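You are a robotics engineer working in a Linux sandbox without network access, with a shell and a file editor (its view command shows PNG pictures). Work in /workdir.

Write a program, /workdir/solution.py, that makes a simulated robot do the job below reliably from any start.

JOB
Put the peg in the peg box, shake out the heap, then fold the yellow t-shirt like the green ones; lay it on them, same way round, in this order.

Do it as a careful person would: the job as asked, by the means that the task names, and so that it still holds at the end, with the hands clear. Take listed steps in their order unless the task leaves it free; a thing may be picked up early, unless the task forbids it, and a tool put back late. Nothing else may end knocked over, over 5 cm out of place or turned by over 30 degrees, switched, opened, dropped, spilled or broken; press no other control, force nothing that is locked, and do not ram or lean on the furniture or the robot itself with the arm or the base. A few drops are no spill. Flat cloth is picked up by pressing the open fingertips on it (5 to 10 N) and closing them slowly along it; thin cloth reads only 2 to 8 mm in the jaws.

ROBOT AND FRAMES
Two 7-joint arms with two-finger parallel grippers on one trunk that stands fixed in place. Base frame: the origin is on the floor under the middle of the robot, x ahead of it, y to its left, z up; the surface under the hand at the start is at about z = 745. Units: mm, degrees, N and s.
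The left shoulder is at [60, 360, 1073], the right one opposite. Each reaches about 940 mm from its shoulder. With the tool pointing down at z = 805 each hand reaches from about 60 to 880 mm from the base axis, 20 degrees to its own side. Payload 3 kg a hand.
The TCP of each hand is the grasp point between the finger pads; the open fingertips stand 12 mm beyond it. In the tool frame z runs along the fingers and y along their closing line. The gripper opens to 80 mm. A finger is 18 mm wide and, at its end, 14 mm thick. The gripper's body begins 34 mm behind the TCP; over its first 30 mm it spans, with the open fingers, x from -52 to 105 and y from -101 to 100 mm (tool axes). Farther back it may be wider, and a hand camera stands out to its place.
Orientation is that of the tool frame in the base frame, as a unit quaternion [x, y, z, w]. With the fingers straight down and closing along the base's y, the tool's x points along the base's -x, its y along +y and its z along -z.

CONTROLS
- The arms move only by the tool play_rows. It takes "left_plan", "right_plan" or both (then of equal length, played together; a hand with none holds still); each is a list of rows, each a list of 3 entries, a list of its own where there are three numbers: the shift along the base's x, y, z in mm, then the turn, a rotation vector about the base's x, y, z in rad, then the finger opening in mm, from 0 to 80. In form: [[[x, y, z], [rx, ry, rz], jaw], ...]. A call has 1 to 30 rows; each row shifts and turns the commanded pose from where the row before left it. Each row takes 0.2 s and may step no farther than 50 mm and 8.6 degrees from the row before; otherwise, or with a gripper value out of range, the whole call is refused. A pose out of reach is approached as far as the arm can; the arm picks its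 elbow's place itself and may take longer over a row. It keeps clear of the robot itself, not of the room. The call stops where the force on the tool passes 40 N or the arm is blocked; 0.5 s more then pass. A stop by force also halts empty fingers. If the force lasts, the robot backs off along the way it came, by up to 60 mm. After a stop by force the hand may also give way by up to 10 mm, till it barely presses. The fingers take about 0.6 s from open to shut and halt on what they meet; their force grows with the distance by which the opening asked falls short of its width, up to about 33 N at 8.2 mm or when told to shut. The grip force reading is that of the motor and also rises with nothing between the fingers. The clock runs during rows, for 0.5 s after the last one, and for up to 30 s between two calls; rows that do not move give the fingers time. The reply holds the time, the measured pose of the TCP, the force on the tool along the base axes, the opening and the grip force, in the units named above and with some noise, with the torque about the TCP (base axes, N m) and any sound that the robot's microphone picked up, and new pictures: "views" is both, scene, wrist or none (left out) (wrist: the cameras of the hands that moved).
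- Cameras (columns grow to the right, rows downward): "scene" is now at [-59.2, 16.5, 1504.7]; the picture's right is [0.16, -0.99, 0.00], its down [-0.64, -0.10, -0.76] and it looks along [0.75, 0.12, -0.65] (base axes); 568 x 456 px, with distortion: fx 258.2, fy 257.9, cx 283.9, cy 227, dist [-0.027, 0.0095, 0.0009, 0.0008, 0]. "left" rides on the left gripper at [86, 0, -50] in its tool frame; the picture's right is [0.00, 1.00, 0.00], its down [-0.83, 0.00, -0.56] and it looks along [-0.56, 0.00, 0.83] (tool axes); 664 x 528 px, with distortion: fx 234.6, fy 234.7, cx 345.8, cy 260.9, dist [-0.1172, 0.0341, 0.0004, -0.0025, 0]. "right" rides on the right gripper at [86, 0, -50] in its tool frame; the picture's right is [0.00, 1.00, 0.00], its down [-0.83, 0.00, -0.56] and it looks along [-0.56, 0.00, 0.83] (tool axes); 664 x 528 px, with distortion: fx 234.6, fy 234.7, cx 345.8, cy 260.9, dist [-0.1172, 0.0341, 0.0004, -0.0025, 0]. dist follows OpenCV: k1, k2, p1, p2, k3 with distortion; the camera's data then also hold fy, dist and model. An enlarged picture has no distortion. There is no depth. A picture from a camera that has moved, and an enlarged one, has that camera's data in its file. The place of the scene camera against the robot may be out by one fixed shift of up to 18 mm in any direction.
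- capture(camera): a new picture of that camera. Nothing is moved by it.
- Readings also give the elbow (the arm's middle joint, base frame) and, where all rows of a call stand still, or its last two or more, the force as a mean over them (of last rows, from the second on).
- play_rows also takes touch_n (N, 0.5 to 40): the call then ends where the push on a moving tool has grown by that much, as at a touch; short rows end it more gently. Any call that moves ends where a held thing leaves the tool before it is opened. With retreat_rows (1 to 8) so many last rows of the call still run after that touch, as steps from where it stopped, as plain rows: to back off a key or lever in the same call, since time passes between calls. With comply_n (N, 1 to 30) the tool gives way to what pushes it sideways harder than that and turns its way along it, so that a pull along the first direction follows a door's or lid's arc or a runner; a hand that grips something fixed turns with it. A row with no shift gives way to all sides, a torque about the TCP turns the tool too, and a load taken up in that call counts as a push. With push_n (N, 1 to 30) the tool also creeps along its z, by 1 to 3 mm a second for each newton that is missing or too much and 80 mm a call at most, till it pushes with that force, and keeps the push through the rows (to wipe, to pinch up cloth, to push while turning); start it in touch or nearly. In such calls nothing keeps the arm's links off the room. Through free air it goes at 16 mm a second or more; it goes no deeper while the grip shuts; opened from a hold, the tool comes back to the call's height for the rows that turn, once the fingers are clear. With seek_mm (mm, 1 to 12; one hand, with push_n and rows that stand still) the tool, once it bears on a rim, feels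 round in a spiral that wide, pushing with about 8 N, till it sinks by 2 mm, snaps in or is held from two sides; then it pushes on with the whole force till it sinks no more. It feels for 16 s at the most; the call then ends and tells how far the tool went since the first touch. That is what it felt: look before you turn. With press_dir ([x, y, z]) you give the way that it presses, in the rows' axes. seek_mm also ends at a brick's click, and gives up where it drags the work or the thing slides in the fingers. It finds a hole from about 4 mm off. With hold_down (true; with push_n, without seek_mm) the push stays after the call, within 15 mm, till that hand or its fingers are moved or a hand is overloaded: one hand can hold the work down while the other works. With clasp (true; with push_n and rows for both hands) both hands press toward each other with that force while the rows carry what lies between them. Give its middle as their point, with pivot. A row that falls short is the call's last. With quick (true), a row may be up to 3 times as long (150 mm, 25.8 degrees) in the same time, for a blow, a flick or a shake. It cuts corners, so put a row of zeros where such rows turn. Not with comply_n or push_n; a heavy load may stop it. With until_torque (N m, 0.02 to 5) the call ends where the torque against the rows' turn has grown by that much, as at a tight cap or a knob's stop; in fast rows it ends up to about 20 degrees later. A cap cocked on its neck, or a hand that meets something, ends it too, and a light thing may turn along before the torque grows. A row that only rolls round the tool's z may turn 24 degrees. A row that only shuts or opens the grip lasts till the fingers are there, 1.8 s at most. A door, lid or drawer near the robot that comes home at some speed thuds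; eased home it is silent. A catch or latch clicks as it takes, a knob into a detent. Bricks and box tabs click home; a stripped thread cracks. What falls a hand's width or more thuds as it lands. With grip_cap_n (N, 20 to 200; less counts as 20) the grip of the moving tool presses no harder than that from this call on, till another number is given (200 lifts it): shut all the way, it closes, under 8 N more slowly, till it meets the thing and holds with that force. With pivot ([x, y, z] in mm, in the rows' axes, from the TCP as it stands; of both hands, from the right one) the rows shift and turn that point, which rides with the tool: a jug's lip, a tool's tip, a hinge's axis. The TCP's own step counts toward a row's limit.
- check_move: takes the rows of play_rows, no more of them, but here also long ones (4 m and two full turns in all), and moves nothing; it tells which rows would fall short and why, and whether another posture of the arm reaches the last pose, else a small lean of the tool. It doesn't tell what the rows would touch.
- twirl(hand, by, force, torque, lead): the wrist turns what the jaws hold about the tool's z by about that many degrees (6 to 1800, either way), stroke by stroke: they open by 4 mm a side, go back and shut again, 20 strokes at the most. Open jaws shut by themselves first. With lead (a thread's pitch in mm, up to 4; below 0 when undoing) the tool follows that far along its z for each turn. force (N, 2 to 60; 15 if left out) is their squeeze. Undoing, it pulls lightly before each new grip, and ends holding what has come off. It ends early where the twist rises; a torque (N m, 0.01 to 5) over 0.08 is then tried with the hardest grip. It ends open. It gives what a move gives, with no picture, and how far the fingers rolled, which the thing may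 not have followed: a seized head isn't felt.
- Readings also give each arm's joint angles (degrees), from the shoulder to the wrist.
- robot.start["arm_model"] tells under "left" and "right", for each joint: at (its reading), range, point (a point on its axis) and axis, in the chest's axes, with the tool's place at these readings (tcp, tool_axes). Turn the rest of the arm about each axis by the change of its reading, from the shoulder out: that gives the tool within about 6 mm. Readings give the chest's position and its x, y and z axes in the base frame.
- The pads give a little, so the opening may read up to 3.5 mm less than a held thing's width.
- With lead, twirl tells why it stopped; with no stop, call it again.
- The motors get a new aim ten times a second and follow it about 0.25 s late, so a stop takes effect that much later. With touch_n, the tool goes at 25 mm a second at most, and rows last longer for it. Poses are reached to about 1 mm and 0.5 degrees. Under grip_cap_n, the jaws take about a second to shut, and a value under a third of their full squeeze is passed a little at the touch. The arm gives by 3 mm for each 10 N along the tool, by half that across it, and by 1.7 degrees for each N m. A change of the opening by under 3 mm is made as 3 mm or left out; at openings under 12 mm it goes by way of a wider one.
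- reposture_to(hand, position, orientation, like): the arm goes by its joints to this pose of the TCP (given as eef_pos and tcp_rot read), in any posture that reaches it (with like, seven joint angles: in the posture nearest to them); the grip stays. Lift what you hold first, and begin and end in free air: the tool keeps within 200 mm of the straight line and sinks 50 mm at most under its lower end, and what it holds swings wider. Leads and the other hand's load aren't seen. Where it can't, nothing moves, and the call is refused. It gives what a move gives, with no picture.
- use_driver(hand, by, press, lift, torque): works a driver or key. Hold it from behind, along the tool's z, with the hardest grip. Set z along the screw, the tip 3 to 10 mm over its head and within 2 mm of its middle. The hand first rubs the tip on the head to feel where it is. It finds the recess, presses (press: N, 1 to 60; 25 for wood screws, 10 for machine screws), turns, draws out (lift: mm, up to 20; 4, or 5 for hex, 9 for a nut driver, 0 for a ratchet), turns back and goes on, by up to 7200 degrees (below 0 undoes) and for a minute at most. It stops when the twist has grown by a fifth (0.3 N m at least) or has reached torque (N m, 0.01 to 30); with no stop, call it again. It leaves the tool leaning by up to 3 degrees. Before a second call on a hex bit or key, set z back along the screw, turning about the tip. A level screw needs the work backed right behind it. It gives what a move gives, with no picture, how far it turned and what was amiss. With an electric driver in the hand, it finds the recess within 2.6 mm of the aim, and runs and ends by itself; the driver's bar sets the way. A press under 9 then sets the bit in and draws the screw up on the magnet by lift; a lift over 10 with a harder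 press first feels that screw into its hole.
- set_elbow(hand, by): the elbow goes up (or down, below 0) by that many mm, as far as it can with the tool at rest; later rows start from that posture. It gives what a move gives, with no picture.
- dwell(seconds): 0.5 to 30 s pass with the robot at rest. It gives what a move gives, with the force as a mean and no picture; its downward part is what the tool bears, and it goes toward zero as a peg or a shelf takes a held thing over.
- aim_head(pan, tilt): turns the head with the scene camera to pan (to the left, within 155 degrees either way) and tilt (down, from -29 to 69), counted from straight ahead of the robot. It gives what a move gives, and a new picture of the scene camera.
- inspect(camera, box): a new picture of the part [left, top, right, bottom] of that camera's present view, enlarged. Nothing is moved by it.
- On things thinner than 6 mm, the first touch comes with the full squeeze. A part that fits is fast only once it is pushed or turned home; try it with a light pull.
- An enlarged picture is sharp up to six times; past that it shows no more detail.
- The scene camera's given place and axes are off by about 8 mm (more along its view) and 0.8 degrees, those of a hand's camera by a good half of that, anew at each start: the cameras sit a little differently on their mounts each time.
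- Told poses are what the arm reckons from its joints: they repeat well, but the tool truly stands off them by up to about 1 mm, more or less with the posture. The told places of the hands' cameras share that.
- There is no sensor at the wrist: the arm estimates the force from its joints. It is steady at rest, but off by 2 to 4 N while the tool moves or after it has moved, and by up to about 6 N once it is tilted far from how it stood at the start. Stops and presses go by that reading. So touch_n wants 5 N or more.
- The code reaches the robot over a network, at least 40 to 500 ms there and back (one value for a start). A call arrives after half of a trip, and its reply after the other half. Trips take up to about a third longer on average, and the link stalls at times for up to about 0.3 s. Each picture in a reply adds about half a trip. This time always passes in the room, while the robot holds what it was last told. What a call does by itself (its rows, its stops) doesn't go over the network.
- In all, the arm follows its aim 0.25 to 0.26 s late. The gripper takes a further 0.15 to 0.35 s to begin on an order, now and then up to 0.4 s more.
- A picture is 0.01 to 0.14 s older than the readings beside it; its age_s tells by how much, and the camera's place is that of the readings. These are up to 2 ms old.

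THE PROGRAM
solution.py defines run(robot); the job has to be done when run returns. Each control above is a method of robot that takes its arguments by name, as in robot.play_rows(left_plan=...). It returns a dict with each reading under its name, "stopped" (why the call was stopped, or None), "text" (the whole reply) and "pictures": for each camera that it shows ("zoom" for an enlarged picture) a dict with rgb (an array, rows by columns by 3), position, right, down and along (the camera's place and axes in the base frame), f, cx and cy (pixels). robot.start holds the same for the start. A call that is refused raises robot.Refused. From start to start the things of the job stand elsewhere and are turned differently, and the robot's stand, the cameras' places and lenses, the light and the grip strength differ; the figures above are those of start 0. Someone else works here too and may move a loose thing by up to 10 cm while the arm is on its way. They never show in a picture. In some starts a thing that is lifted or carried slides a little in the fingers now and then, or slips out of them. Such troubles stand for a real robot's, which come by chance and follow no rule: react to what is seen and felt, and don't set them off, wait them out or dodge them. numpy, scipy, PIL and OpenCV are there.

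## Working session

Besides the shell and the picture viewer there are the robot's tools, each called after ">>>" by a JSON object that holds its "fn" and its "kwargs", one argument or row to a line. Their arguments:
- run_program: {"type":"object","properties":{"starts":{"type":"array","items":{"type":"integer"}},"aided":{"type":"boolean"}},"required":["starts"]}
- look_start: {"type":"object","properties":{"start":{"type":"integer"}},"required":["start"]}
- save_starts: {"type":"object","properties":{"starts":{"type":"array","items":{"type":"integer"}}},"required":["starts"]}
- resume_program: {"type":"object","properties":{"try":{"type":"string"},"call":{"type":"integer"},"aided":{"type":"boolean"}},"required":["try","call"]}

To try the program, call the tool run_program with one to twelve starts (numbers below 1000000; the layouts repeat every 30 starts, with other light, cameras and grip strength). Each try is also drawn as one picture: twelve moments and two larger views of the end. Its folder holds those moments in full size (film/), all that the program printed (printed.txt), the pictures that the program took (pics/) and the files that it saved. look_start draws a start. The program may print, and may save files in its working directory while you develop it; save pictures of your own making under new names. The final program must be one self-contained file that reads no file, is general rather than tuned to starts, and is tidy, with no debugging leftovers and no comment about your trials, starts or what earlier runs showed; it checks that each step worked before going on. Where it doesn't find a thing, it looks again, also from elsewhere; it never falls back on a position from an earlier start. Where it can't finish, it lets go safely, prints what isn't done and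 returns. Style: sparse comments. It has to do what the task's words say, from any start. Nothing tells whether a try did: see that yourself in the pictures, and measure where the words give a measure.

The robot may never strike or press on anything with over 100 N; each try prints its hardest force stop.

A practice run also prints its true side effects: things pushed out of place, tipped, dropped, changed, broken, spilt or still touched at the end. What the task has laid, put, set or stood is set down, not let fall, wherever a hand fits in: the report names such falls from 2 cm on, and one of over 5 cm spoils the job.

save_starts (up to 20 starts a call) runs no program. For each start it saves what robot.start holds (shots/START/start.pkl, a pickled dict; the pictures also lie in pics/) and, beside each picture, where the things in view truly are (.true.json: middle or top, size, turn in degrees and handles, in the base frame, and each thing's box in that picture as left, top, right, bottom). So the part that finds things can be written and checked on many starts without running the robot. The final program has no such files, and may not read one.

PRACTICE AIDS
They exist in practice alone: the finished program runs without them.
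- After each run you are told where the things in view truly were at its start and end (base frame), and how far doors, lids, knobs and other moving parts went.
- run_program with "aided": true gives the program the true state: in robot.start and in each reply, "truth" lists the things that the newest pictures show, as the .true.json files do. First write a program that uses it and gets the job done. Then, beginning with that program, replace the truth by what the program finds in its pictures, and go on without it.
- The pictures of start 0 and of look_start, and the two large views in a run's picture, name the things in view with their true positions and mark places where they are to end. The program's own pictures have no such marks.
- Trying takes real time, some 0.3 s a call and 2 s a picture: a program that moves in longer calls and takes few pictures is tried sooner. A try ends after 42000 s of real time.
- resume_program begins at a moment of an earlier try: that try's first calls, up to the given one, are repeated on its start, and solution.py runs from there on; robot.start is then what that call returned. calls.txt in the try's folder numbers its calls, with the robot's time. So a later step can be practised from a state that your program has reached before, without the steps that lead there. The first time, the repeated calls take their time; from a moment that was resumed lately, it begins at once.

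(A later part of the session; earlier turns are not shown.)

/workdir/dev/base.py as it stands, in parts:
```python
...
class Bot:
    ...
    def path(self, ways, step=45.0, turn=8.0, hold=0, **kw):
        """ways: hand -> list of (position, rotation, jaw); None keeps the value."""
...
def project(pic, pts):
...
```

```bash
cd /workdir; ls runs/004_start1 runs/004_start1/*/; cat runs/004_start1/calls.txt | cut -c1-200; grep -E "^t:|head pan" runs/004_start1/printed.txt; head -c 3500 runs/004_start1/printed.txt
```

```text
runs/004_start1:
calls.txt
film
film.png
pics
printed.txt
solution.py

runs/004_start1/film/:
00_0s.png
01_2s.png
02_9s.png
03_9s.png
04_13s.png
05_15s.png
06_18s.png
07_21s.png
08_23s.png
09_23s.png
10_24s.png
11_25s.png

runs/004_start1/pics/:
000_left.json
000_left.png
000_right.json
000_right.png
000_scene.json
000_scene.png
001_left.json
001_left.png
001_right.json
001_right.png
001_scene.json
001_scene.png
002_left.json
002_left.png
003_left.json
003_left.png
006_right.json
006_right.png
006_scene.json
006_scene.png
007_right.json
007_right.png
007_scene.json
007_scene.png
008_right.json
008_right.png
008_scene.json
008_scene.png
009_right.json
009_right.png
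009_scene.json
009_scene.png
010_right.json
010_right.png
010_scene.json
010_scene.png
011_scene.json
011_scene.png
012_zoom.json
012_zoom.png
1 2.2 s play_rows
2 6.0 s play_rows
3 9.2 s play_rows
4 12.1 s play_rows
5 13.1 s play_rows
6 15.1 s play_rows
7 17.9 s play_rows
8 20.7 s play_rows
9 22.8 s play_rows
10 24.2 s aim_head
11 24.4 s inspect
t: 2.2
head pan, tilt: [1.0, 41.0] 9.191505193710327
['stopped', 'text', 't', 'left_eef_pos', 'left_tcp_rot', 'left_wrist_force', 'left_moment', 'left_opening', 'left_finger_force', 'left_joint angles', 'left_elbow', 'right_eef_pos', 'right_tcp_rot', 'right_wrist_force', 'right_moment', 'right_opening', 'right_finger_force', 'right_joint angles', 'right_elbow', "left joints allow a turn about the tool's z of", "right joints allow a turn about the tool's z of", 'chest position', 'chest axes', 'head pan, tilt', 'truth', 'pictures']
t: 13.1
head pan, tilt: [1.0, 41.0] 55.7137656211853
t: 15.1
head pan, tilt: [1.0, 41.0] 92.38807797431946
t: 17.9
head pan, tilt: [1.0, 41.0] 194.78750610351562
t: 20.7
head pan, tilt: [1.0, 41.0] 281.70121788978577
t: 22.8
head pan, tilt: [1.0, 41.0] 358.62057638168335
t: 24.2
head pan, tilt: [0.0, 29.9] 428.03933334350586
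[{'name': 'peg', 'centre': [644.0, 435.0, 763.0], 'size': [76.0, 21.0, 16.0], 'yaw': 93.0, 'tilt': 0, 'foot_top_z': [755.0, 771.0]}, {'name': 'peg pot', 'top': [685.0, 317.0, 759.0], 'size': [109.0, 79.0], 'yaw': -90.0}, {'name': 'yellow t-shirt', 'centre': [773.0, -251.0, 777.0], 'corners': [[663.0, -229.0, 749.0], [851.0, -352.0, 753.0], [881.0, -267.0, 747.0], [679.0, -174.0, 748.0]], 'top_z': 856.0, 'own_corners': [[698.0, -276.0, 746.0], [766.0, -249.0, 746.0], [847.0, -333.0, 746.0], [700.0, -191.0, 746.0]], 'lies_open': 0.2, 'neck': [860.0, -250.0, 750.0]}, {'name': 'peg box', 'centre': [685.0, 317.0, 777.0], 'size': [115.0, 85.0, 45.0], 'yaw': -90.0, 'tilt': 0, 'foot_top_z': [755.0, 800.0]}, {'name': 'small board', 'centre': [685.0, 365.0, 750.0], 'size': [230.0, 130.0, 10.0], 'yaw': -90.0, 'tilt': 0, 'foot_top_z': [745.0, 755.0]}, {'name': 'folded green t-shirt', 'centre': [448.0, 397.0, 776.0], 'size': [189.0, 229.0, 21.0], 'yaw': -97.0, 'tilt': 0, 'foot_top_z': [766.0, 787.0]}, {'name': 'folded green t-shirt', 'centre': [458.0, 394.0, 755.0], 'size': [189.0, 229.0, 21.0], 'yaw': -100.0, 'tilt': 0, 'foot_top_z': [743.0, 767.0]}]
t: 2.2
left_eef_pos: [417.4, 397.0, 929.4]
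left_tcp_rot: [0.002, 0.985, 0.0, -0.172]
left_wrist_force: [1.7, -0.4, -1.5]
left_moment: [0.18, 0.19, -0.03]
left_opening: 80.1
left_finger_force: 0.0
left_joint angles: [-1.6, -8.0, -3.6, 148.4, -2.6, 59.3, -3.6]
left_elbow: [97.0, 365.9, 1397.1]
right_eef_pos: [713.3, -250.6, 959.8]
right_tcp_rot: [-0.001, 1.0, 0.0, -0.001]
right_wrist_force: [1.1, -2.3, 0.4]
right_moment: [0.09, 0.06, 0.04]
right_opening: 80.1
right_finger_force: 0.0
right_joint angles: [8.3, 26.1, 1.4, 99.0, -0.7, 54.9, 9.8]
right_elbow: [270.9, -326.9, 1320.1]
left joints allow a turn about the tool's z of: [210.0, -120.0]
right joints allow a turn about the tool's z of: [120.0, -250.0]
chest position: [0.1, 0.1, 1073.1]
chest axes: [[1.0, 0.0001, -0.0001], [-0.0001, 1.0, 0.0], [0.0001, 0.0, 1.0]]
head pan, tilt: [1.0, 41.0] 9.191505193710327
['stopped', 'text', 't', 'left_eef_pos', 'left_tcp_rot', 'left_wrist_force', 'left_moment', 'left_opening', 'left_finger_force', 'left_joint angles', 'left_elbow', 'right_eef_pos', 'right_tcp_rot', 'right_wrist_force', 'right_moment', 'right_opening', 'right_finger_force', 'right_joint angles', 'right_elbow', "left joints allow a turn about the tool's z of", "right joints allow a turn about the tool's z of", 'chest position', 'chest axes', 'head pan, tilt', 'truth', 'pictures']
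t: 13.1
left_eef_pos: [399.5, 550.0, 1100.1]
left_tcp_rot: [-0.001, 1.0, -0.002, -0.001]
left_wrist_force: [0.9, -0.7, 1.4]
left_moment: [0.17, 0.03, -0.14]
left_opening: 80.1
left_finger_force: 0.1
left_joint angles: [-78.8, -40.7, 42.3, 141.9, 27.4, 72.7, -53.0]
left_elbow: [83.9, 193.3, 1352.0]
right_eef_pos: [772.8, -251.2, 900.9]
right_tcp_rot: [0.0, 1.0, 0.0, -0.001]
right_wrist_force: [0.5, -1.2, 3.1]
right_moment: [0.15, -0.14, -0.27]
right_opening: 80.1
right_finger_force: 0.1
right_joint angles: [7.8, 41.2, 1.1, 83.1, -0.9, 55.8, 9.1]
right_elbow: [327.0, -322.2, 1255.7]
right joints allow a turn about the tool's z of: [120.0, -240.0]
chest position: [-0.4, 0.1, 1073.1]
chest axes: [[1.0, 0.0, 0.0003], [0.0, 1.0, 0.0], [-0.0003, 0.0, 1.0]]
head pan, tilt: [1.0, 41.0] 55.7137656211853
t: 15.1
left_eef_pos: [399.8, 550.1, 1099.9]
left_tcp_rot: [-0.001, 1.0, -0.002, -0.001]
left_wrist_force: [0.5, -0.8, 0.4]
left_moment: [0.14, 0.0, -0.14]
left_opening: 80.1
left_fing
```

View /workdir/runs/004_start1/film.png

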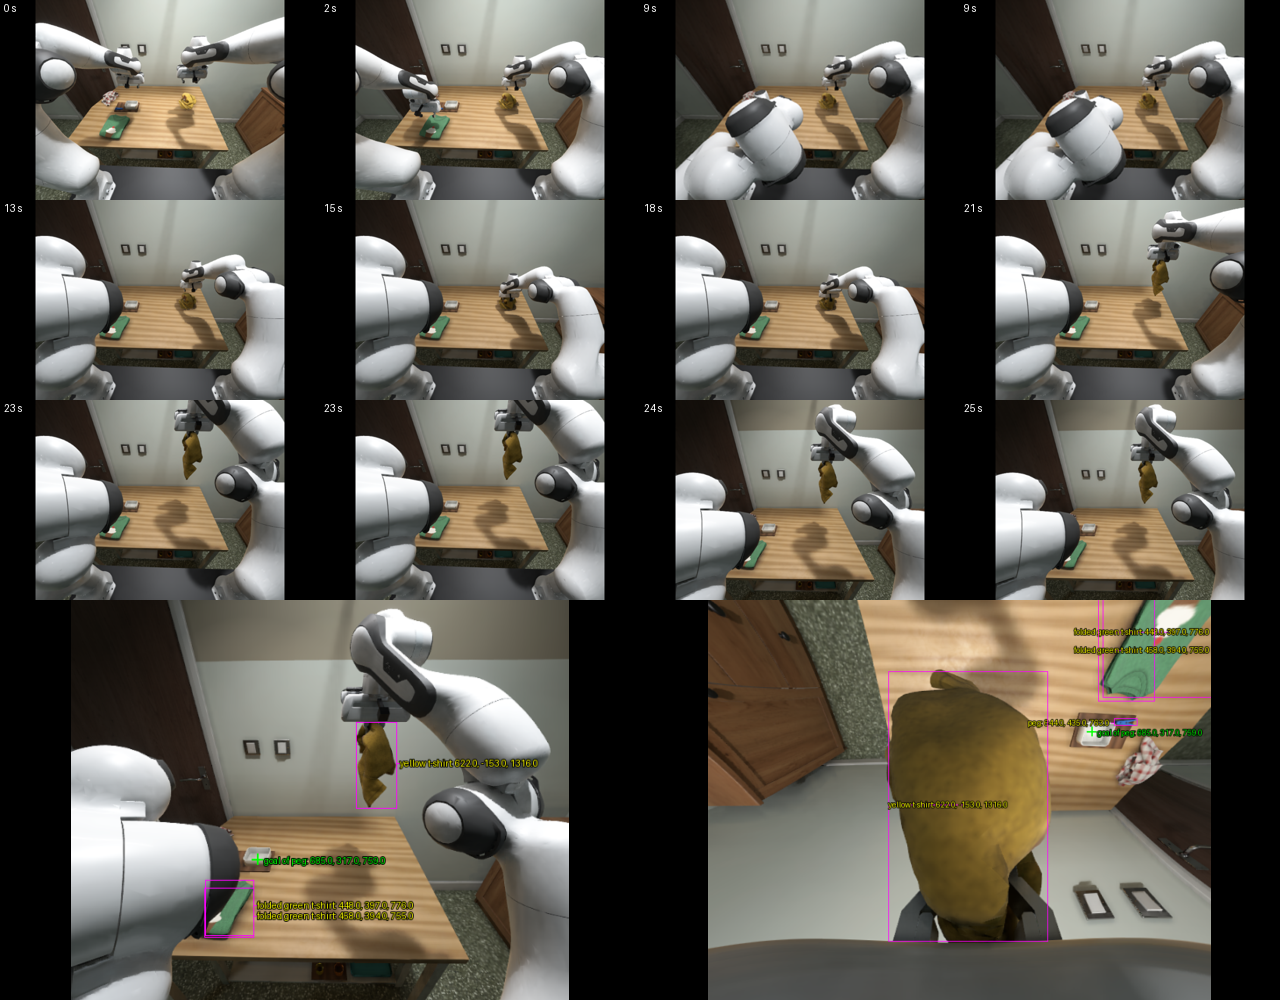

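```bash
cd /workdir; which gcc cc g++ clang rustc go tcc; python3 -V; python3 -c "
import pkgutil;print([m.name for m in pkgutil.iter_modules() if 'site-packages' in str(m.module_finder) or 'dist-packages' in str(m.module_finder)])"; cat > dev/sheet.py <<'E'
import sys
from PIL import Image, ImageDraw
def sheet(files,out,cols=3,w=664):
    ims=[]
    for f in files:
        im=Image.open(f).convert('RGB') if isinstance(f,str) else Image.fromarray(f[1])
        im=im.resize((w,int(im.height*w/im.width)),Image.LANCZOS)
        ImageDraw.Draw(im).text((3,3),(f.replace('runs/','').replace('/pics','') if isinstance(f,str) else f[0]),fill=(255,0,255))
        ims.append(im)
    h=max(i.height for i in ims); rows=(len(ims)+cols-1)//cols
    S=Image.new('RGB',(cols*w,rows*h))
    for k,i in enumerate(ims): S.paste(i,((k%cols)*w,(k//cols)*h))
    S.save(out)
if __name__=='__main__':
    sheet(sys.argv[4:],sys.argv[1],int(sys.argv[2]),int(sys.argv[3]))
E
cd runs/004_start1/pics; python3 /workdir/dev/sheet.py /workdir/out/a.png 3 620 001_left.png 002_left.png 003_left.png 001_right.png 006_right.png 012_zoom.png
```

```text
Python 3.13.15
['OpenGL', 'PIL', 'absl', 'etils', 'fsspec', 'glfw', 'importlib_resources', 'mujoco', 'numpy', 'scipy', 'typing_extensions', 'zipp']which: no gcc in (/usr/local/sbin:/usr/local/bin:/usr/sbin:/usr/bin:/sbin:/bin)
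which: no cc in (/usr/local/sbin:/usr/local/bin:/usr/sbin:/usr/bin:/sbin:/bin)
which: no g++ in (/usr/local/sbin:/usr/local/bin:/usr/sbin:/usr/bin:/sbin:/bin)
which: no clang in (/usr/local/sbin:/usr/local/bin:/usr/sbin:/usr/bin:/sbin:/bin)
which: no rustc in (/usr/local/sbin:/usr/local/bin:/usr/sbin:/usr/bin:/sbin:/bin)
which: no go in (/usr/local/sbin:/usr/local/bin:/usr/sbin:/usr/bin:/sbin:/bin)
which: no tcc in (/usr/local/sbin:/usr/local/bin:/usr/sbin:/usr/bin:/sbin:/bin)
```

View /workdir/out/a.png

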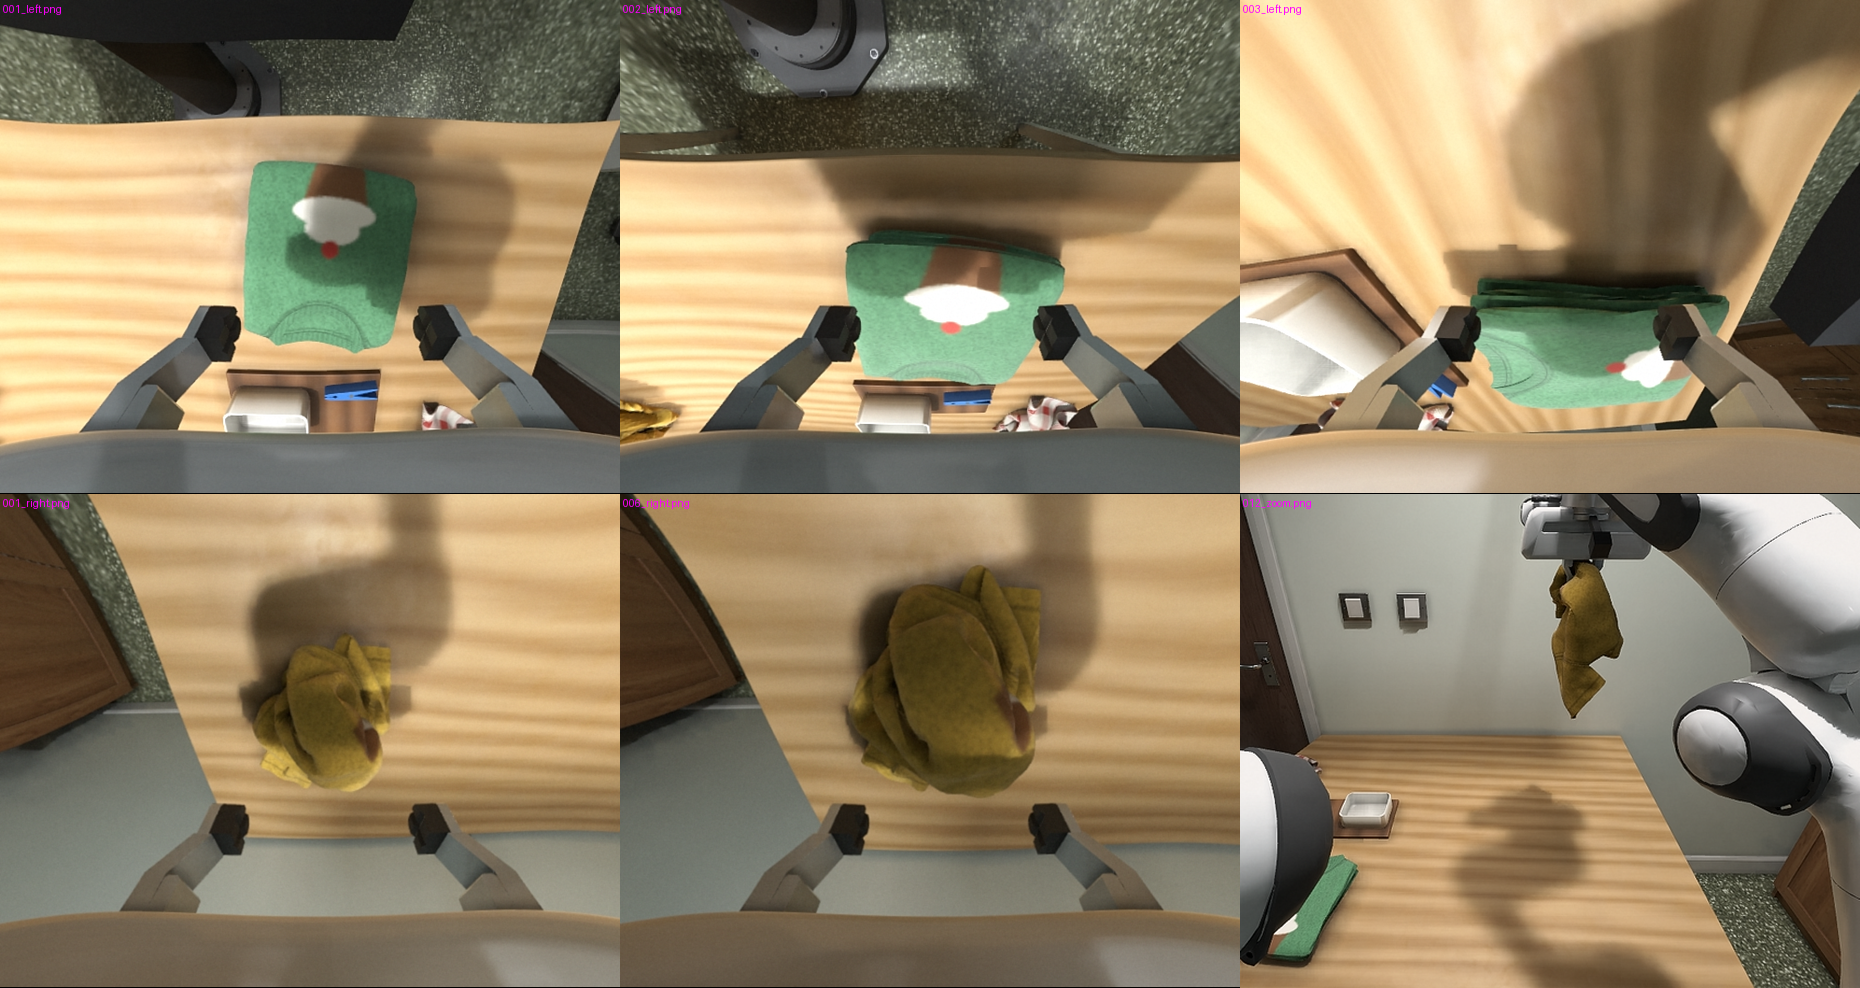

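```bash
cd /workdir; cat > dev/t1.py <<'E'
import sys; sys.path.insert(0,'dev')
from base import *
import pickle, json
from sheet import sheet
ims=[]
for s in [1,7,9,20,27,4]:
    d=pickle.load(open(f'shots/{s}/start.pkl','rb'))
    pic=d['pictures']['scene']
    X,Y=np.meshgrid(np.arange(1200,100,-3.),np.arange(1000,-900,-3.),indexing='ij')
    uv=project(pic,np.stack([X,Y,X*0+745],-1)).astype(np.float32)
    im=cv2.remap(pic['rgb'],uv[...,0],uv[...,1],cv2.INTER_LINEAR)
    for x in range(200,1200,200): cv2.line(im,(0,(1200-x)//3),(700,(1200-x)//3),(0,0,255),1); cv2.putText(im,str(x),(0,(1200-x)//3),0,.4,(255,255,255))
    for y in range(-800,1000,200): cv2.line(im,((1000-y)//3,0),((1000-y)//3,400),(0,0,255),1); cv2.putText(im,str(y),((1000-y)//3,360),0,.4,(255,255,255))
    ims.append((str(s),im))
sheet(ims,'out/a.png',3,634)
for s in range(30):
    for c in ['scene','right']:
        t=[t for t in json.load(open(f'shots/{s}/pics/000_{c}.true.json'))['things'] if 'yellow' in t['name']]
        if t: break
    t=t[0]; P=np.array(t['own_corners']+[t['neck']])[:,:2]-t['centre'][:2]
    a=np.degrees(np.arctan2(P[:,1],P[:,0]))
    print(s,np.linalg.norm(P,axis=1).round(),a[4].round(),((a-a[4])%360).round())
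E
python3 dev/t1.py; python3 -c "import mujoco; print(mujoco.__version__)"; lscpu | head -20
```

```text
0 [ 80.   7. 111.  94.  87.] -34.0 [199. 169. 312. 141.   0.]
1 [ 79.   7. 110.  94.  87.] 1.0 [198. 163. 311. 140.   0.]
2 [ 79.   8. 111.  94.  87.] -11.0 [199. 167. 312. 141.   0.]
3 [ 79.   7. 111.  95.  87.] -9.0 [199. 173. 311. 141.   0.]
4 [ 79.   7. 111.  94.  88.] -17.0 [199. 171. 312. 141.   0.]
5 [ 79.   7. 111.  94.  87.] -3.0 [199. 167. 312. 141.   0.]
6 [ 80.   8. 110.  95.  87.] -34.0 [198. 163. 312. 141.   0.]
7 [ 79.   7. 111.  94.  87.] -9.0 [199. 173. 311. 141.   0.]
8 [ 79.   7. 111.  94.  87.] -10.0 [199. 174. 312. 141.   0.]
9 [ 79.   7. 111.  95.  87.] -8.0 [199. 172. 312. 141.   0.]
10 [ 80.   7. 111.  95.  87.] 9.0 [198. 163. 312. 140.   0.]
11 [ 79.   8. 110.  95.  87.] -11.0 [198. 162. 312. 140.   0.]
12 [ 79.   8. 110.  94.  87.] -9.0 [199. 166. 312. 140.   0.]
13 [ 79.   7. 110.  95.  87.] -22.0 [199. 168. 312. 141.   0.]
14 [ 79.   7. 110.  95.  87.] -21.0 [199. 167. 312. 141.   0.]
15 [ 79.   7. 111.  94.  87.] -5.0 [199. 169. 312. 141.   0.]
16 [ 79.   8. 111.  94.  87.] -16.0 [199. 173. 312. 141.   0.]
17 [ 79.   7. 111.  94.  87.] 3.0 [199. 169. 312. 141.   0.]
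18 [ 79.   7. 110.  95.  87.] -2.0 [198. 166. 311. 140.   0.]
19 [ 80.   8. 110.  95.  86.] -18.0 [198. 168. 312. 141.   0.]
20 [ 79.   7. 110.  95.  86.] -20.0 [198. 167. 312. 140.   0.]
21 [ 79.   7. 111.  94.  88.] 7.0 [198. 165. 311. 140.   0.]
22 [ 79.   8. 111.  95.  86.] -13.0 [198. 170. 311. 141.   0.]
23 [ 78.   7. 110.  95.  87.] -11.0 [197. 158. 311. 140.   0.]
24 [ 79.   8. 110.  95.  87.] -24.0 [199. 165. 312. 141.   0.]
25 [ 79.   8. 110.  95.  87.] 4.0 [198. 169. 312. 141.   0.]
26 [ 79.   8. 111.  94.  87.] -9.0 [199. 165. 311. 141.   0.]
27 [ 80.   8. 111.  95.  87.] -7.0 [199. 173. 312. 141.   0.]
28 [ 79.   7. 111.  94.  88.] -29.0 [198. 164. 312. 141.   0.]
29 [ 79.   8. 111.  94.  87.] -35.0 [198. 165. 311. 141.   0.]
3.10.0bash: lscpu: command not found
```

View /workdir/out/a.png

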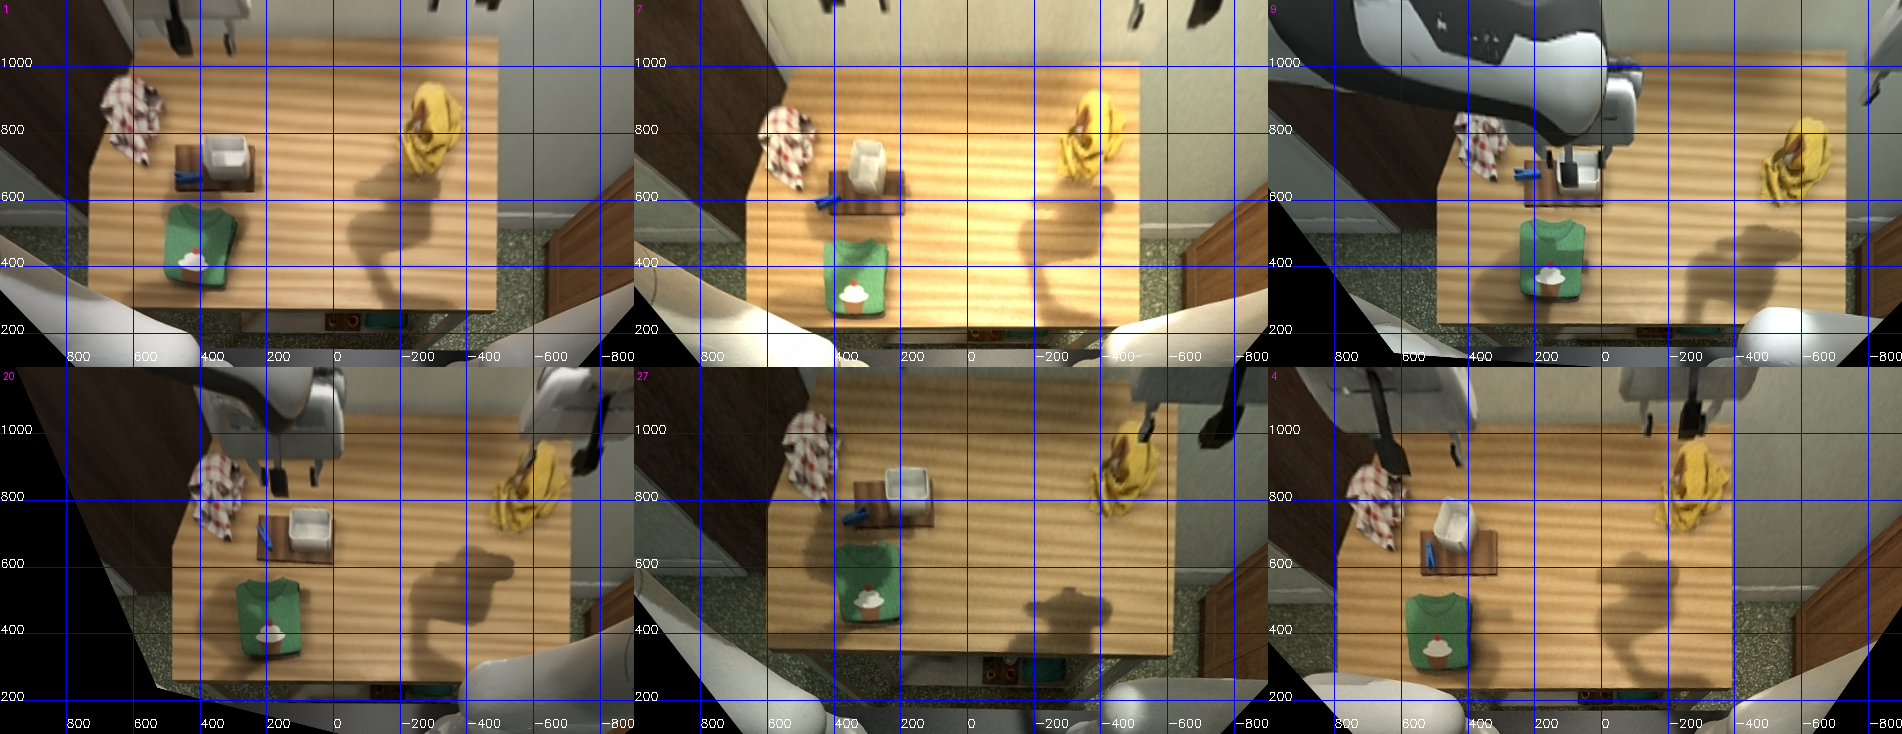

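>>> {"fn": "run_program", "kwargs": {
  "starts": [1,14,12],
  "aided": true
}}

```text
start 1: the program ran to its end; ended at 26 s after 10 calls; force stops 0; side effects: tee is still touched; picture: runs/005_start1/film.png
truly, at the start (base frame, mm): peg middle [644.0, 435.0, 763.0], turned 93.0 degrees; peg pot top [685.0, 317.0, 759.0], turned -90.0 degrees; yellow t-shirt middle [773.0, -251.0, 777.0], its own corners (two of the hem, then the upper outer ends) [[698.0, -276.0, 746.0], [766.0, -249.0, 746.0], [847.0, -333.0, 746.0], [700.0, -191.0, 746.0]], the middle of its top edge [860.0, -250.0, 750.0], 20% lying open; peg box middle [685.0, 317.0, 777.0], turned -90.0 degrees; small board middle [685.0, 365.0, 750.0], turned -90.0 degrees; folded green t-shirt middle [448.0, 397.0, 776.0], turned -97.0 degrees; folded green t-shirt middle [458.0, 394.0, 755.0], turned -100.0 degrees
truly, at the end (base frame, mm): peg middle [644.0, 435.0, 763.0], turned 93.0 degrees; peg pot top [685.0, 317.0, 759.0], turned -90.0 degrees; yellow t-shirt middle [501.0, -352.0, 792.0], its own corners (two of the hem, then the upper outer ends) [[451.0, -326.0, 747.0], [617.0, -288.0, 747.0], [548.0, -232.0, 748.0], [378.0, -453.0, 860.0]], the middle of its top edge [465.0, -318.0, 759.0], 27% lying open; peg box middle [685.0, 317.0, 777.0], turned -90.0 degrees
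[15641 +0] t=0.0 start A None [([623.5, 249.9, 1036.9], 80.1, [0.0, 0.0, 0.0]), ([605.4, -185.4, 1098.1], 80.1, [0.0, 0.0, 0.0])] {'own_corners': [[698.0, -276.0, 746.0], [766.0, -249.0, 746.0], [847.0, -333.0, 746.0], [700.0, -191.0, 746.0]], 'neck': [860.0, -250.0, 750.0], 'lies_open': 0.2, 'top_z': 856.0} []
[15674 +33] t=2.6 down None [([623.4, 250.0, 1037.1], 80.1, [-0.3, 0.7, -0.5]), ([709.4, -198.5, 762.8], 40.0, [1.1, -0.8, 5.0])] {'own_corners': [[698.0, -276.0, 746.0], [766.0, -249.0, 746.0], [847.0, -333.0, 746.0], [701.0, -191.0, 746.0]], 'neck': [860.0, -250.0, 750.0], 'lies_open': 0.2, 'top_z': 837.0} []
[16068 +427] t=11.2 pinched None [([623.4, 249.9, 1037.1], 80.1, [-0.1, 0.6, -0.4]), ([710.1, -198.4, 763.1], 7.5, [0.0, -1.6, 6.8])] {'own_corners': [[698.0, -275.0, 746.0], [766.0, -249.0, 746.0], [847.0, -333.0, 746.0], [700.0, -187.0, 746.0]], 'neck': [860.0, -250.0, 750.0], 'lies_open': 0.2, 'top_z': 838.0} []
[16218 +577] t=15.8 lifted None [([500.4, 349.8, 1000.7], 80.1, [-1.6, -1.6, 0.1]), ([558.3, -100.7, 1476.0], 4.7, [1.8, 0.2, 1.0])] {'own_corners': [[551.0, -39.0, 1217.0], [630.0, -126.0, 1072.0], [568.0, -95.0, 1101.0], [559.0, -86.0, 1437.0]], 'neck': [604.0, -18.0, 1303.0], 'lies_open': 0.11, 'top_z': 1484.0} []
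[16284 +643] t=18.2 shaken None [([500.3, 350.2, 1000.7], 80.1, [-1.8, -2.4, -1.5]), ([559.0, -100.1, 1475.8], 4.7, [0.6, -2.5, -0.4])] {'own_corners': [[562.0, -46.0, 1212.0], [619.0, -138.0, 1069.0], [574.0, -100.0, 1099.0], [561.0, -85.0, 1436.0]], 'neck': [613.0, -29.0, 1299.0], 'lies_open': 0.11, 'top_z': 1484.0} []
[16327 +686] t=None look None [(None, None, None), (None, None, None)] {'own_corners': [[562.0, -48.0, 1212.0], [620.0, -139.0, 1069.0], [575.0, -101.0, 1099.0], [561.0, -85.0, 1436.0]], 'neck': [611.0, -30.0, 1299.0], 'lies_open': 0.12, 'top_z': 1484.0} []
[16516 +875] t=25.3 dragged None [([559.4, 0.5, 1050.2], 80.1, [1.4, 1.4, 1.5]), ([399.3, -450.0, 900.9], 4.7, [1.4, -0.7, 0.6])] {'own_corners': [[451.0, -326.0, 747.0], [617.0, -288.0, 747.0], [548.0, -232.0, 748.0], [378.0, -453.0, 860.0]], 'neck': [465.0, -318.0, 759.0], 'lies_open': 0.27, 'top_z': 900.0} []
[16528 +888] t=None look None [(None, None, None), (None, None, None)] {'own_corners': [[451.0, -326.0, 747.0], [617.0, -288.0, 747.0], [548.0, -232.0, 748.0], [378.0, -453.0, 860.0]], 'neck': [465.0, -318.0, 759.0], 'lies_open': 0.27, 'top_z': 900.0} []

start 14: the program ran to its end; ended at 31 s after 15 calls; force stops 0; side effects: tee is still touched; picture: runs/005_start14/film.png
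truly, at the start (base frame, mm): peg middle [597.0, 519.0, 763.0], turned 123.0 degrees; peg pot top [631.0, 367.0, 759.0], turned -90.0 degrees; yellow t-shirt middle [765.0, -211.0, 777.0], its own corners (two of the hem, then the upper outer ends) [[686.0, -208.0, 746.0], [759.0, -207.0, 746.0], [804.0, -314.0, 746.0], [718.0, -129.0, 746.0]], the middle of its top edge [846.0, -242.0, 750.0], 21% lying open; folded green t-shirt middle [393.0, 455.0, 776.0], turned -88.0 degrees; folded green t-shirt middle [403.0, 460.0, 755.0], turned -90.0 degrees; peg box middle [631.0, 367.0, 777.0], turned -90.0 degrees; small board middle [631.0, 415.0, 750.0], turned -90.0 degrees
truly, at the end (base frame, mm): peg middle [597.0, 519.0, 763.0], turned 123.0 degrees; peg pot top [631.0, 367.0, 759.0], turned -90.0 degrees; yellow t-shirt middle [658.0, -83.0, 1240.0], its own corners (two of the hem, then the upper outer ends) [[657.0, -158.0, 1222.0], [671.0, -54.0, 1198.0], [626.0, 67.0, 1119.0], [662.0, -110.0, 1122.0]], the middle of its top edge [649.0, 36.0, 1299.0], 15% lying open
.0], [805.0, -314.0, 746.0], [714.0, -131.0, 746.0]], 'neck': [847.0, -242.0, 750.0], 'lies_open': 0.21, 'top_z': 832.0} []
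[16230 +591] t=14.9 lifted None [([500.5, 349.8, 1000.8], 80.0, [2.1, 4.6, 1.5]), ([558.1, -101.3, 1475.6], 7.6, [-3.0, 2.7, 1.8])] {'own_corners': [[590.0, -95.0, 1399.0], [630.0, -145.0, 1267.0], [560.0, -10.0, 1158.0], [574.0, -150.0, 1293.0]], 'neck': [641.0, -91.0, 1248.0], 'lies_open': 0.13, 'top_z': 1503.0} []
[16313 +674] t=17.2 shaken None [([500.5, 349.8, 1000.9], 80.0, [2.7, 1.9, 1.4]), ([558.6, -101.2, 1474.3], 7.6, [-2.8, 2.8, -0.3])] {'own_corners': [[590.0, -98.0, 1395.0], [627.0, -146.0, 1262.0], [549.0, -20.0, 1150.0], [576.0, -142.0, 1287.0]], 'neck': [635.0, -104.0, 1245.0], 'lies_open': 0.12, 'top_z': 1500.0} []
[16366 +727] t=None look None [(None, None, None), (None, None, None)] {'own_corners': [[589.0, -99.0, 1395.0], [627.0, -148.0, 1263.0], [547.0, -22.0, 1150.0], [573.0, -145.0, 1288.0]], 'neck': [635.0, -106.0, 1245.0], 'lies_open': 0.12, 'top_z': 1500.0} []
[16515 +877] t=None look None [(None, None, None), (None, None, None)] {'own_corners': [[590.0, -99.0, 1395.0], [630.0, -149.0, 1263.0], [565.0, -38.0, 1148.0], [573.0, -147.0, 1288.0]], 'neck': [636.0, -108.0, 1246.0], 'lies_open': 0.11, 'top_z': 1500.0} []
[16646 +1007] t=26.3 air grasp None [([629.8, -165.5, 1263.5], 2.6, [3.2, 3.1, 2.2]), ([558.2, -101.6, 1474.2], 7.6, [-1.1, 2.1, 0.0])] {'own_corners': [[593.0, -115.0, 1399.0], [651.0, -176.0, 1276.0], [535.0, -148.0, 1161.0], [578.0, -175.0, 1304.0]], 'neck': [629.0, -168.0, 1261.0], 'lies_open': 0.11, 'top_z': 1500.0} []
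[16734 +1096] t=29.3 spread None [([649.7, 35.9, 1299.2], 2.6, [1.5, 2.6, -2.1]), ([650.2, -195.5, 1300.7], 7.4, [-1.3, 2.5, 0.1])] {'own_corners': [[652.0, -150.0, 1230.0], [669.0, -53.0, 1209.0], [627.0, 77.0, 1124.0], [657.0, -109.0, 1120.0]], 'neck': [650.0, 35.0, 1297.0], 'lies_open': 0.15, 'top_z': 1329.0} []
[16773 +1135] t=30.9 shaken None [([651.3, 36.1, 1298.9], 2.6, [1.4, 3.3, -1.5]), ([652.2, -195.4, 1299.5], 7.4, [-1.1, 1.1, -1.4])] {'own_corners': [[660.0, -159.0, 1219.0], [669.0, -54.0, 1197.0], [618.0, 76.0, 1122.0], [653.0, -109.0, 1119.0]], 'neck': [652.0, 35.0, 1296.0], 'lies_open': 0.15, 'top_z': 1329.0} []
[16777 +1139] t=None look None [(None, None, None), (None, None, None)] {'own_corners': [[658.0, -158.0, 1221.0], [673.0, -54.0, 1196.0], [621.0, 72.0, 1121.0], [656.0, -109.0, 1121.0]], 'neck': [650.0, 35.0, 1297.0], 'lies_open': 0.15, 'top_z': 1330.0} []

start 12: the program ran to its end; ended at 27 s after 10 calls; force stops 0; side effects: tee is still touched; picture: runs/005_start12/film.png
truly, at the start (base frame, mm): peg middle [646.0, 445.0, 763.0], turned -68.0 degrees; peg pot top [635.0, 317.0, 759.0], turned -90.0 degrees; yellow t-shirt middle [729.0, -288.0, 777.0], its own corners (two of the hem, then the upper outer ends) [[651.0, -301.0, 746.0], [722.0, -285.0, 746.0], [788.0, -381.0, 746.0], [667.0, -217.0, 746.0]], the middle of its top edge [815.0, -302.0, 750.0], 21% lying open; peg box middle [635.0, 317.0, 777.0], turned -90.0 degrees; folded green t-shirt middle [407.0, 408.0, 776.0], turned -93.0 degrees; small board middle [635.0, 365.0, 750.0], turned -90.0 degrees; folded green t-shirt middle [417.0, 408.0, 755.0], turned -95.0 degrees
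truly, at the end (base frame, mm): peg middle [646.0, 445.0, 763.0], turned -68.0 degrees; peg pot top [635.0, 317.0, 759.0], turned -90.0 degrees; yellow t-shirt middle [480.0, -298.0, 774.0], its own corners (two of the hem, then the upper outer ends) [[682.0, -164.0, 752.0], [560.0, -251.0, 767.0], [414.0, -444.0, 891.0], [563.0, -142.0, 746.0]], the middle of its top edge [477.0, -387.0, 747.0], 39% lying open; peg box middle [635.0, 317.0, 777.0], turned -90.0 degrees
[15640 +0] t=0.0 start C None [([514.2, 239.2, 1117.3], 80.1, [0.0, 0.0, 0.0]), ([619.9, -270.1, 1084.8], 80.1, [0.0, 0.0, 0.0])] {'own_corners': [[651.0, -301.0, 746.0], [722.0, -285.0, 746.0], [788.0, -381.0, 746.0], [667.0, -217.0, 746.0]], 'neck': [815.0, -302.0, 750.0], 'lies_open': 0.21, 'top_z': 856.0} []
[15682 +42] t=3.2 down None [([514.3, 239.2, 1117.3], 80.1, [2.4, 1.0, 0.2]), ([782.0, -371.1, 761.5], 40.0, [0.9, -0.6, 2.4])] {'own_corners': [[651.0, -301.0, 746.0], [722.0, -286.0, 746.0], [789.0, -381.0, 746.0], [667.0, -217.0, 746.0]], 'neck': [815.0, -302.0, 750.0], 'lies_open': 0.21, 'top_z': 843.0} []
[16070 +430] t=11.8 pinched None [([514.1, 239.3, 1117.4], 80.1, [2.0, 1.3, 0.5]), ([782.5, -370.7, 760.4], 6.6, [-0.6, 0.0, 7.8])] {'own_corners': [[651.0, -301.0, 746.0], [722.0, -286.0, 746.0], [790.0, -384.0, 752.0], [667.0, -217.0, 746.0]], 'neck': [816.0, -303.0, 750.0], 'lies_open': 0.2, 'top_z': 841.0} []
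[16240 +600] t=17.1 lifted None [([499.8, 350.1, 999.5], 80.1, [2.7, 2.2, 0.6]), ([558.9, -100.0, 1478.3], 4.0, [0.8, 1.6, 0.8])] {'own_corners': [[609.0, -95.0, 1002.0], [468.0, -41.0, 1174.0], [575.0, -94.0, 1484.0], [506.0, -79.0, 1021.0]], 'neck': [582.0, -162.0, 1249.0], 'lies_open': 0.1, 'top_z': 1496.0} []
[16302 +661] t=19.1 shaken None [([499.8, 349.7, 999.7], 80.1, [2.5, 0.6, 0.6]), ([559.1, -100.6, 1477.7], 4.0, [0.6, 2.5, -0.1])] {'own_corners': [[618.0, -134.0, 997.0], [550.0, 2.0, 1166.0], [575.0, -95.0, 1484.0], [500.0, -100.0, 1015.0]], 'neck': [589.0, -162.0, 1248.0], 'lies_open': 0.1, 'top_z': 1496.0} []
[16352 +712] t=None look None [(None, None, None), (None, None, None)] {'own_corners': [[613.0, -127.0, 996.0], [603.0, -28.0, 1159.0], [575.0, -95.0, 1483.0], [498.0, -99.0, 1014.0]], 'neck': [589.0, -161.0, 1247.0], 'lies_open': 0.1, 'top_z': 1495.0} []
[16522 +882] t=26.2 dragged None [([559.2, 0.1, 1051.5], 80.1, [1.9, -0.2, 0.4]), ([398.8, -449.5, 900.5], 4.0, [-0.1, 0.0, 1.6])] {'own_corners': [[682.0, -164.0, 752.0], [560.0, -250.0, 766.0], [413.0, -444.0, 892.0], [563.0, -142.0, 746.0]], 'neck': [477.0, -387.0, 747.0], 'lies_open': 0.39, 'top_z': 905.0} []
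[16541 +901] t=None look None [(None, None, None), (None, None, None)] {'own_corners': [[682.0, -164.0, 752.0], [560.0, -251.0, 766.0], [414.0, -444.0, 891.0], [563.0, -142.0, 746.0]], 'neck': [477.0, -387.0, 747.0], 'lies_open': 0.39, 'top_z': 904.0} []
```

```bash
cd /workdir; awk 'NR%2==0{print $1}' out/load.txt | tr '\n' ' '; pkill -f "seq 1 200"; ls runs/005_start1/pics runs/005_start14/pics | grep png | tr '\n' ' '; cat runs/005_start1/calls.txt; python3 dev/sheet.py out/a.png 4 500 runs/005_start{1,12}/pics/{002_right,006_zoom,007_zoom,008_left,009_left}.png 2>&1 | tail -1
```

```text
0.00 0.00 0.00 0.06 0.03 0.02 0.01 0.00 0.00 0.00 0.00 0.00 0.00 0.00 0.00 0.00 0.00 0.00 0.00 0.00 0.00 0.00 0.00 0.00 0.00 0.00 0.00 0.00 0.00 0.00 0.00 0.00 0.00 0.00 0.00 0.00 0.00 0.00 0.00 0.00 0.00 0.00 0.00 0.00 0.00 0.00 0.00 000_left.png 000_right.png 000_scene.png 002_right.png 004_left.png 004_right.png 004_scene.png 006_scene.png 007_scene.png 008_zoom.png 009_left.png 010_left.png 010_right.png 010_scene.png 011_scene.png 000_left.png 000_right.png 000_scene.png 002_right.png 004_left.png 004_right.png 004_scene.png 006_scene.png 007_scene.png 008_zoom.png 009_left.png 010_left.png 010_scene.png 011_scene.png 012_left.png 012_scene.png 013_left.png 013_scene.png 014_left.png 014_right.png 014_scene.png 016_scene.png 1 2.6 s play_rows
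2 11.2 s play_rows
3 15.8 s play_rows
4 18.2 s play_rows
5 19.4 s aim_head
6 19.6 s capture
7 19.8 s inspect
8 20.0 s capture
9 25.3 s play_rows
10 25.7 s capture
FileNotFoundError: [Errno 2] No such file or directory: 'runs/005_start1/pics/006_zoom.png'
```

```bash
cd /workdir; python3 dev/sheet.py out/a.png 4 500 runs/005_start{1,12}/pics/{002_right,008_zoom,009_left,010_left}.png runs/005_start14/pics/{002_right,008_zoom,013_scene,016_scene}.png
```

```text
(no output)
```

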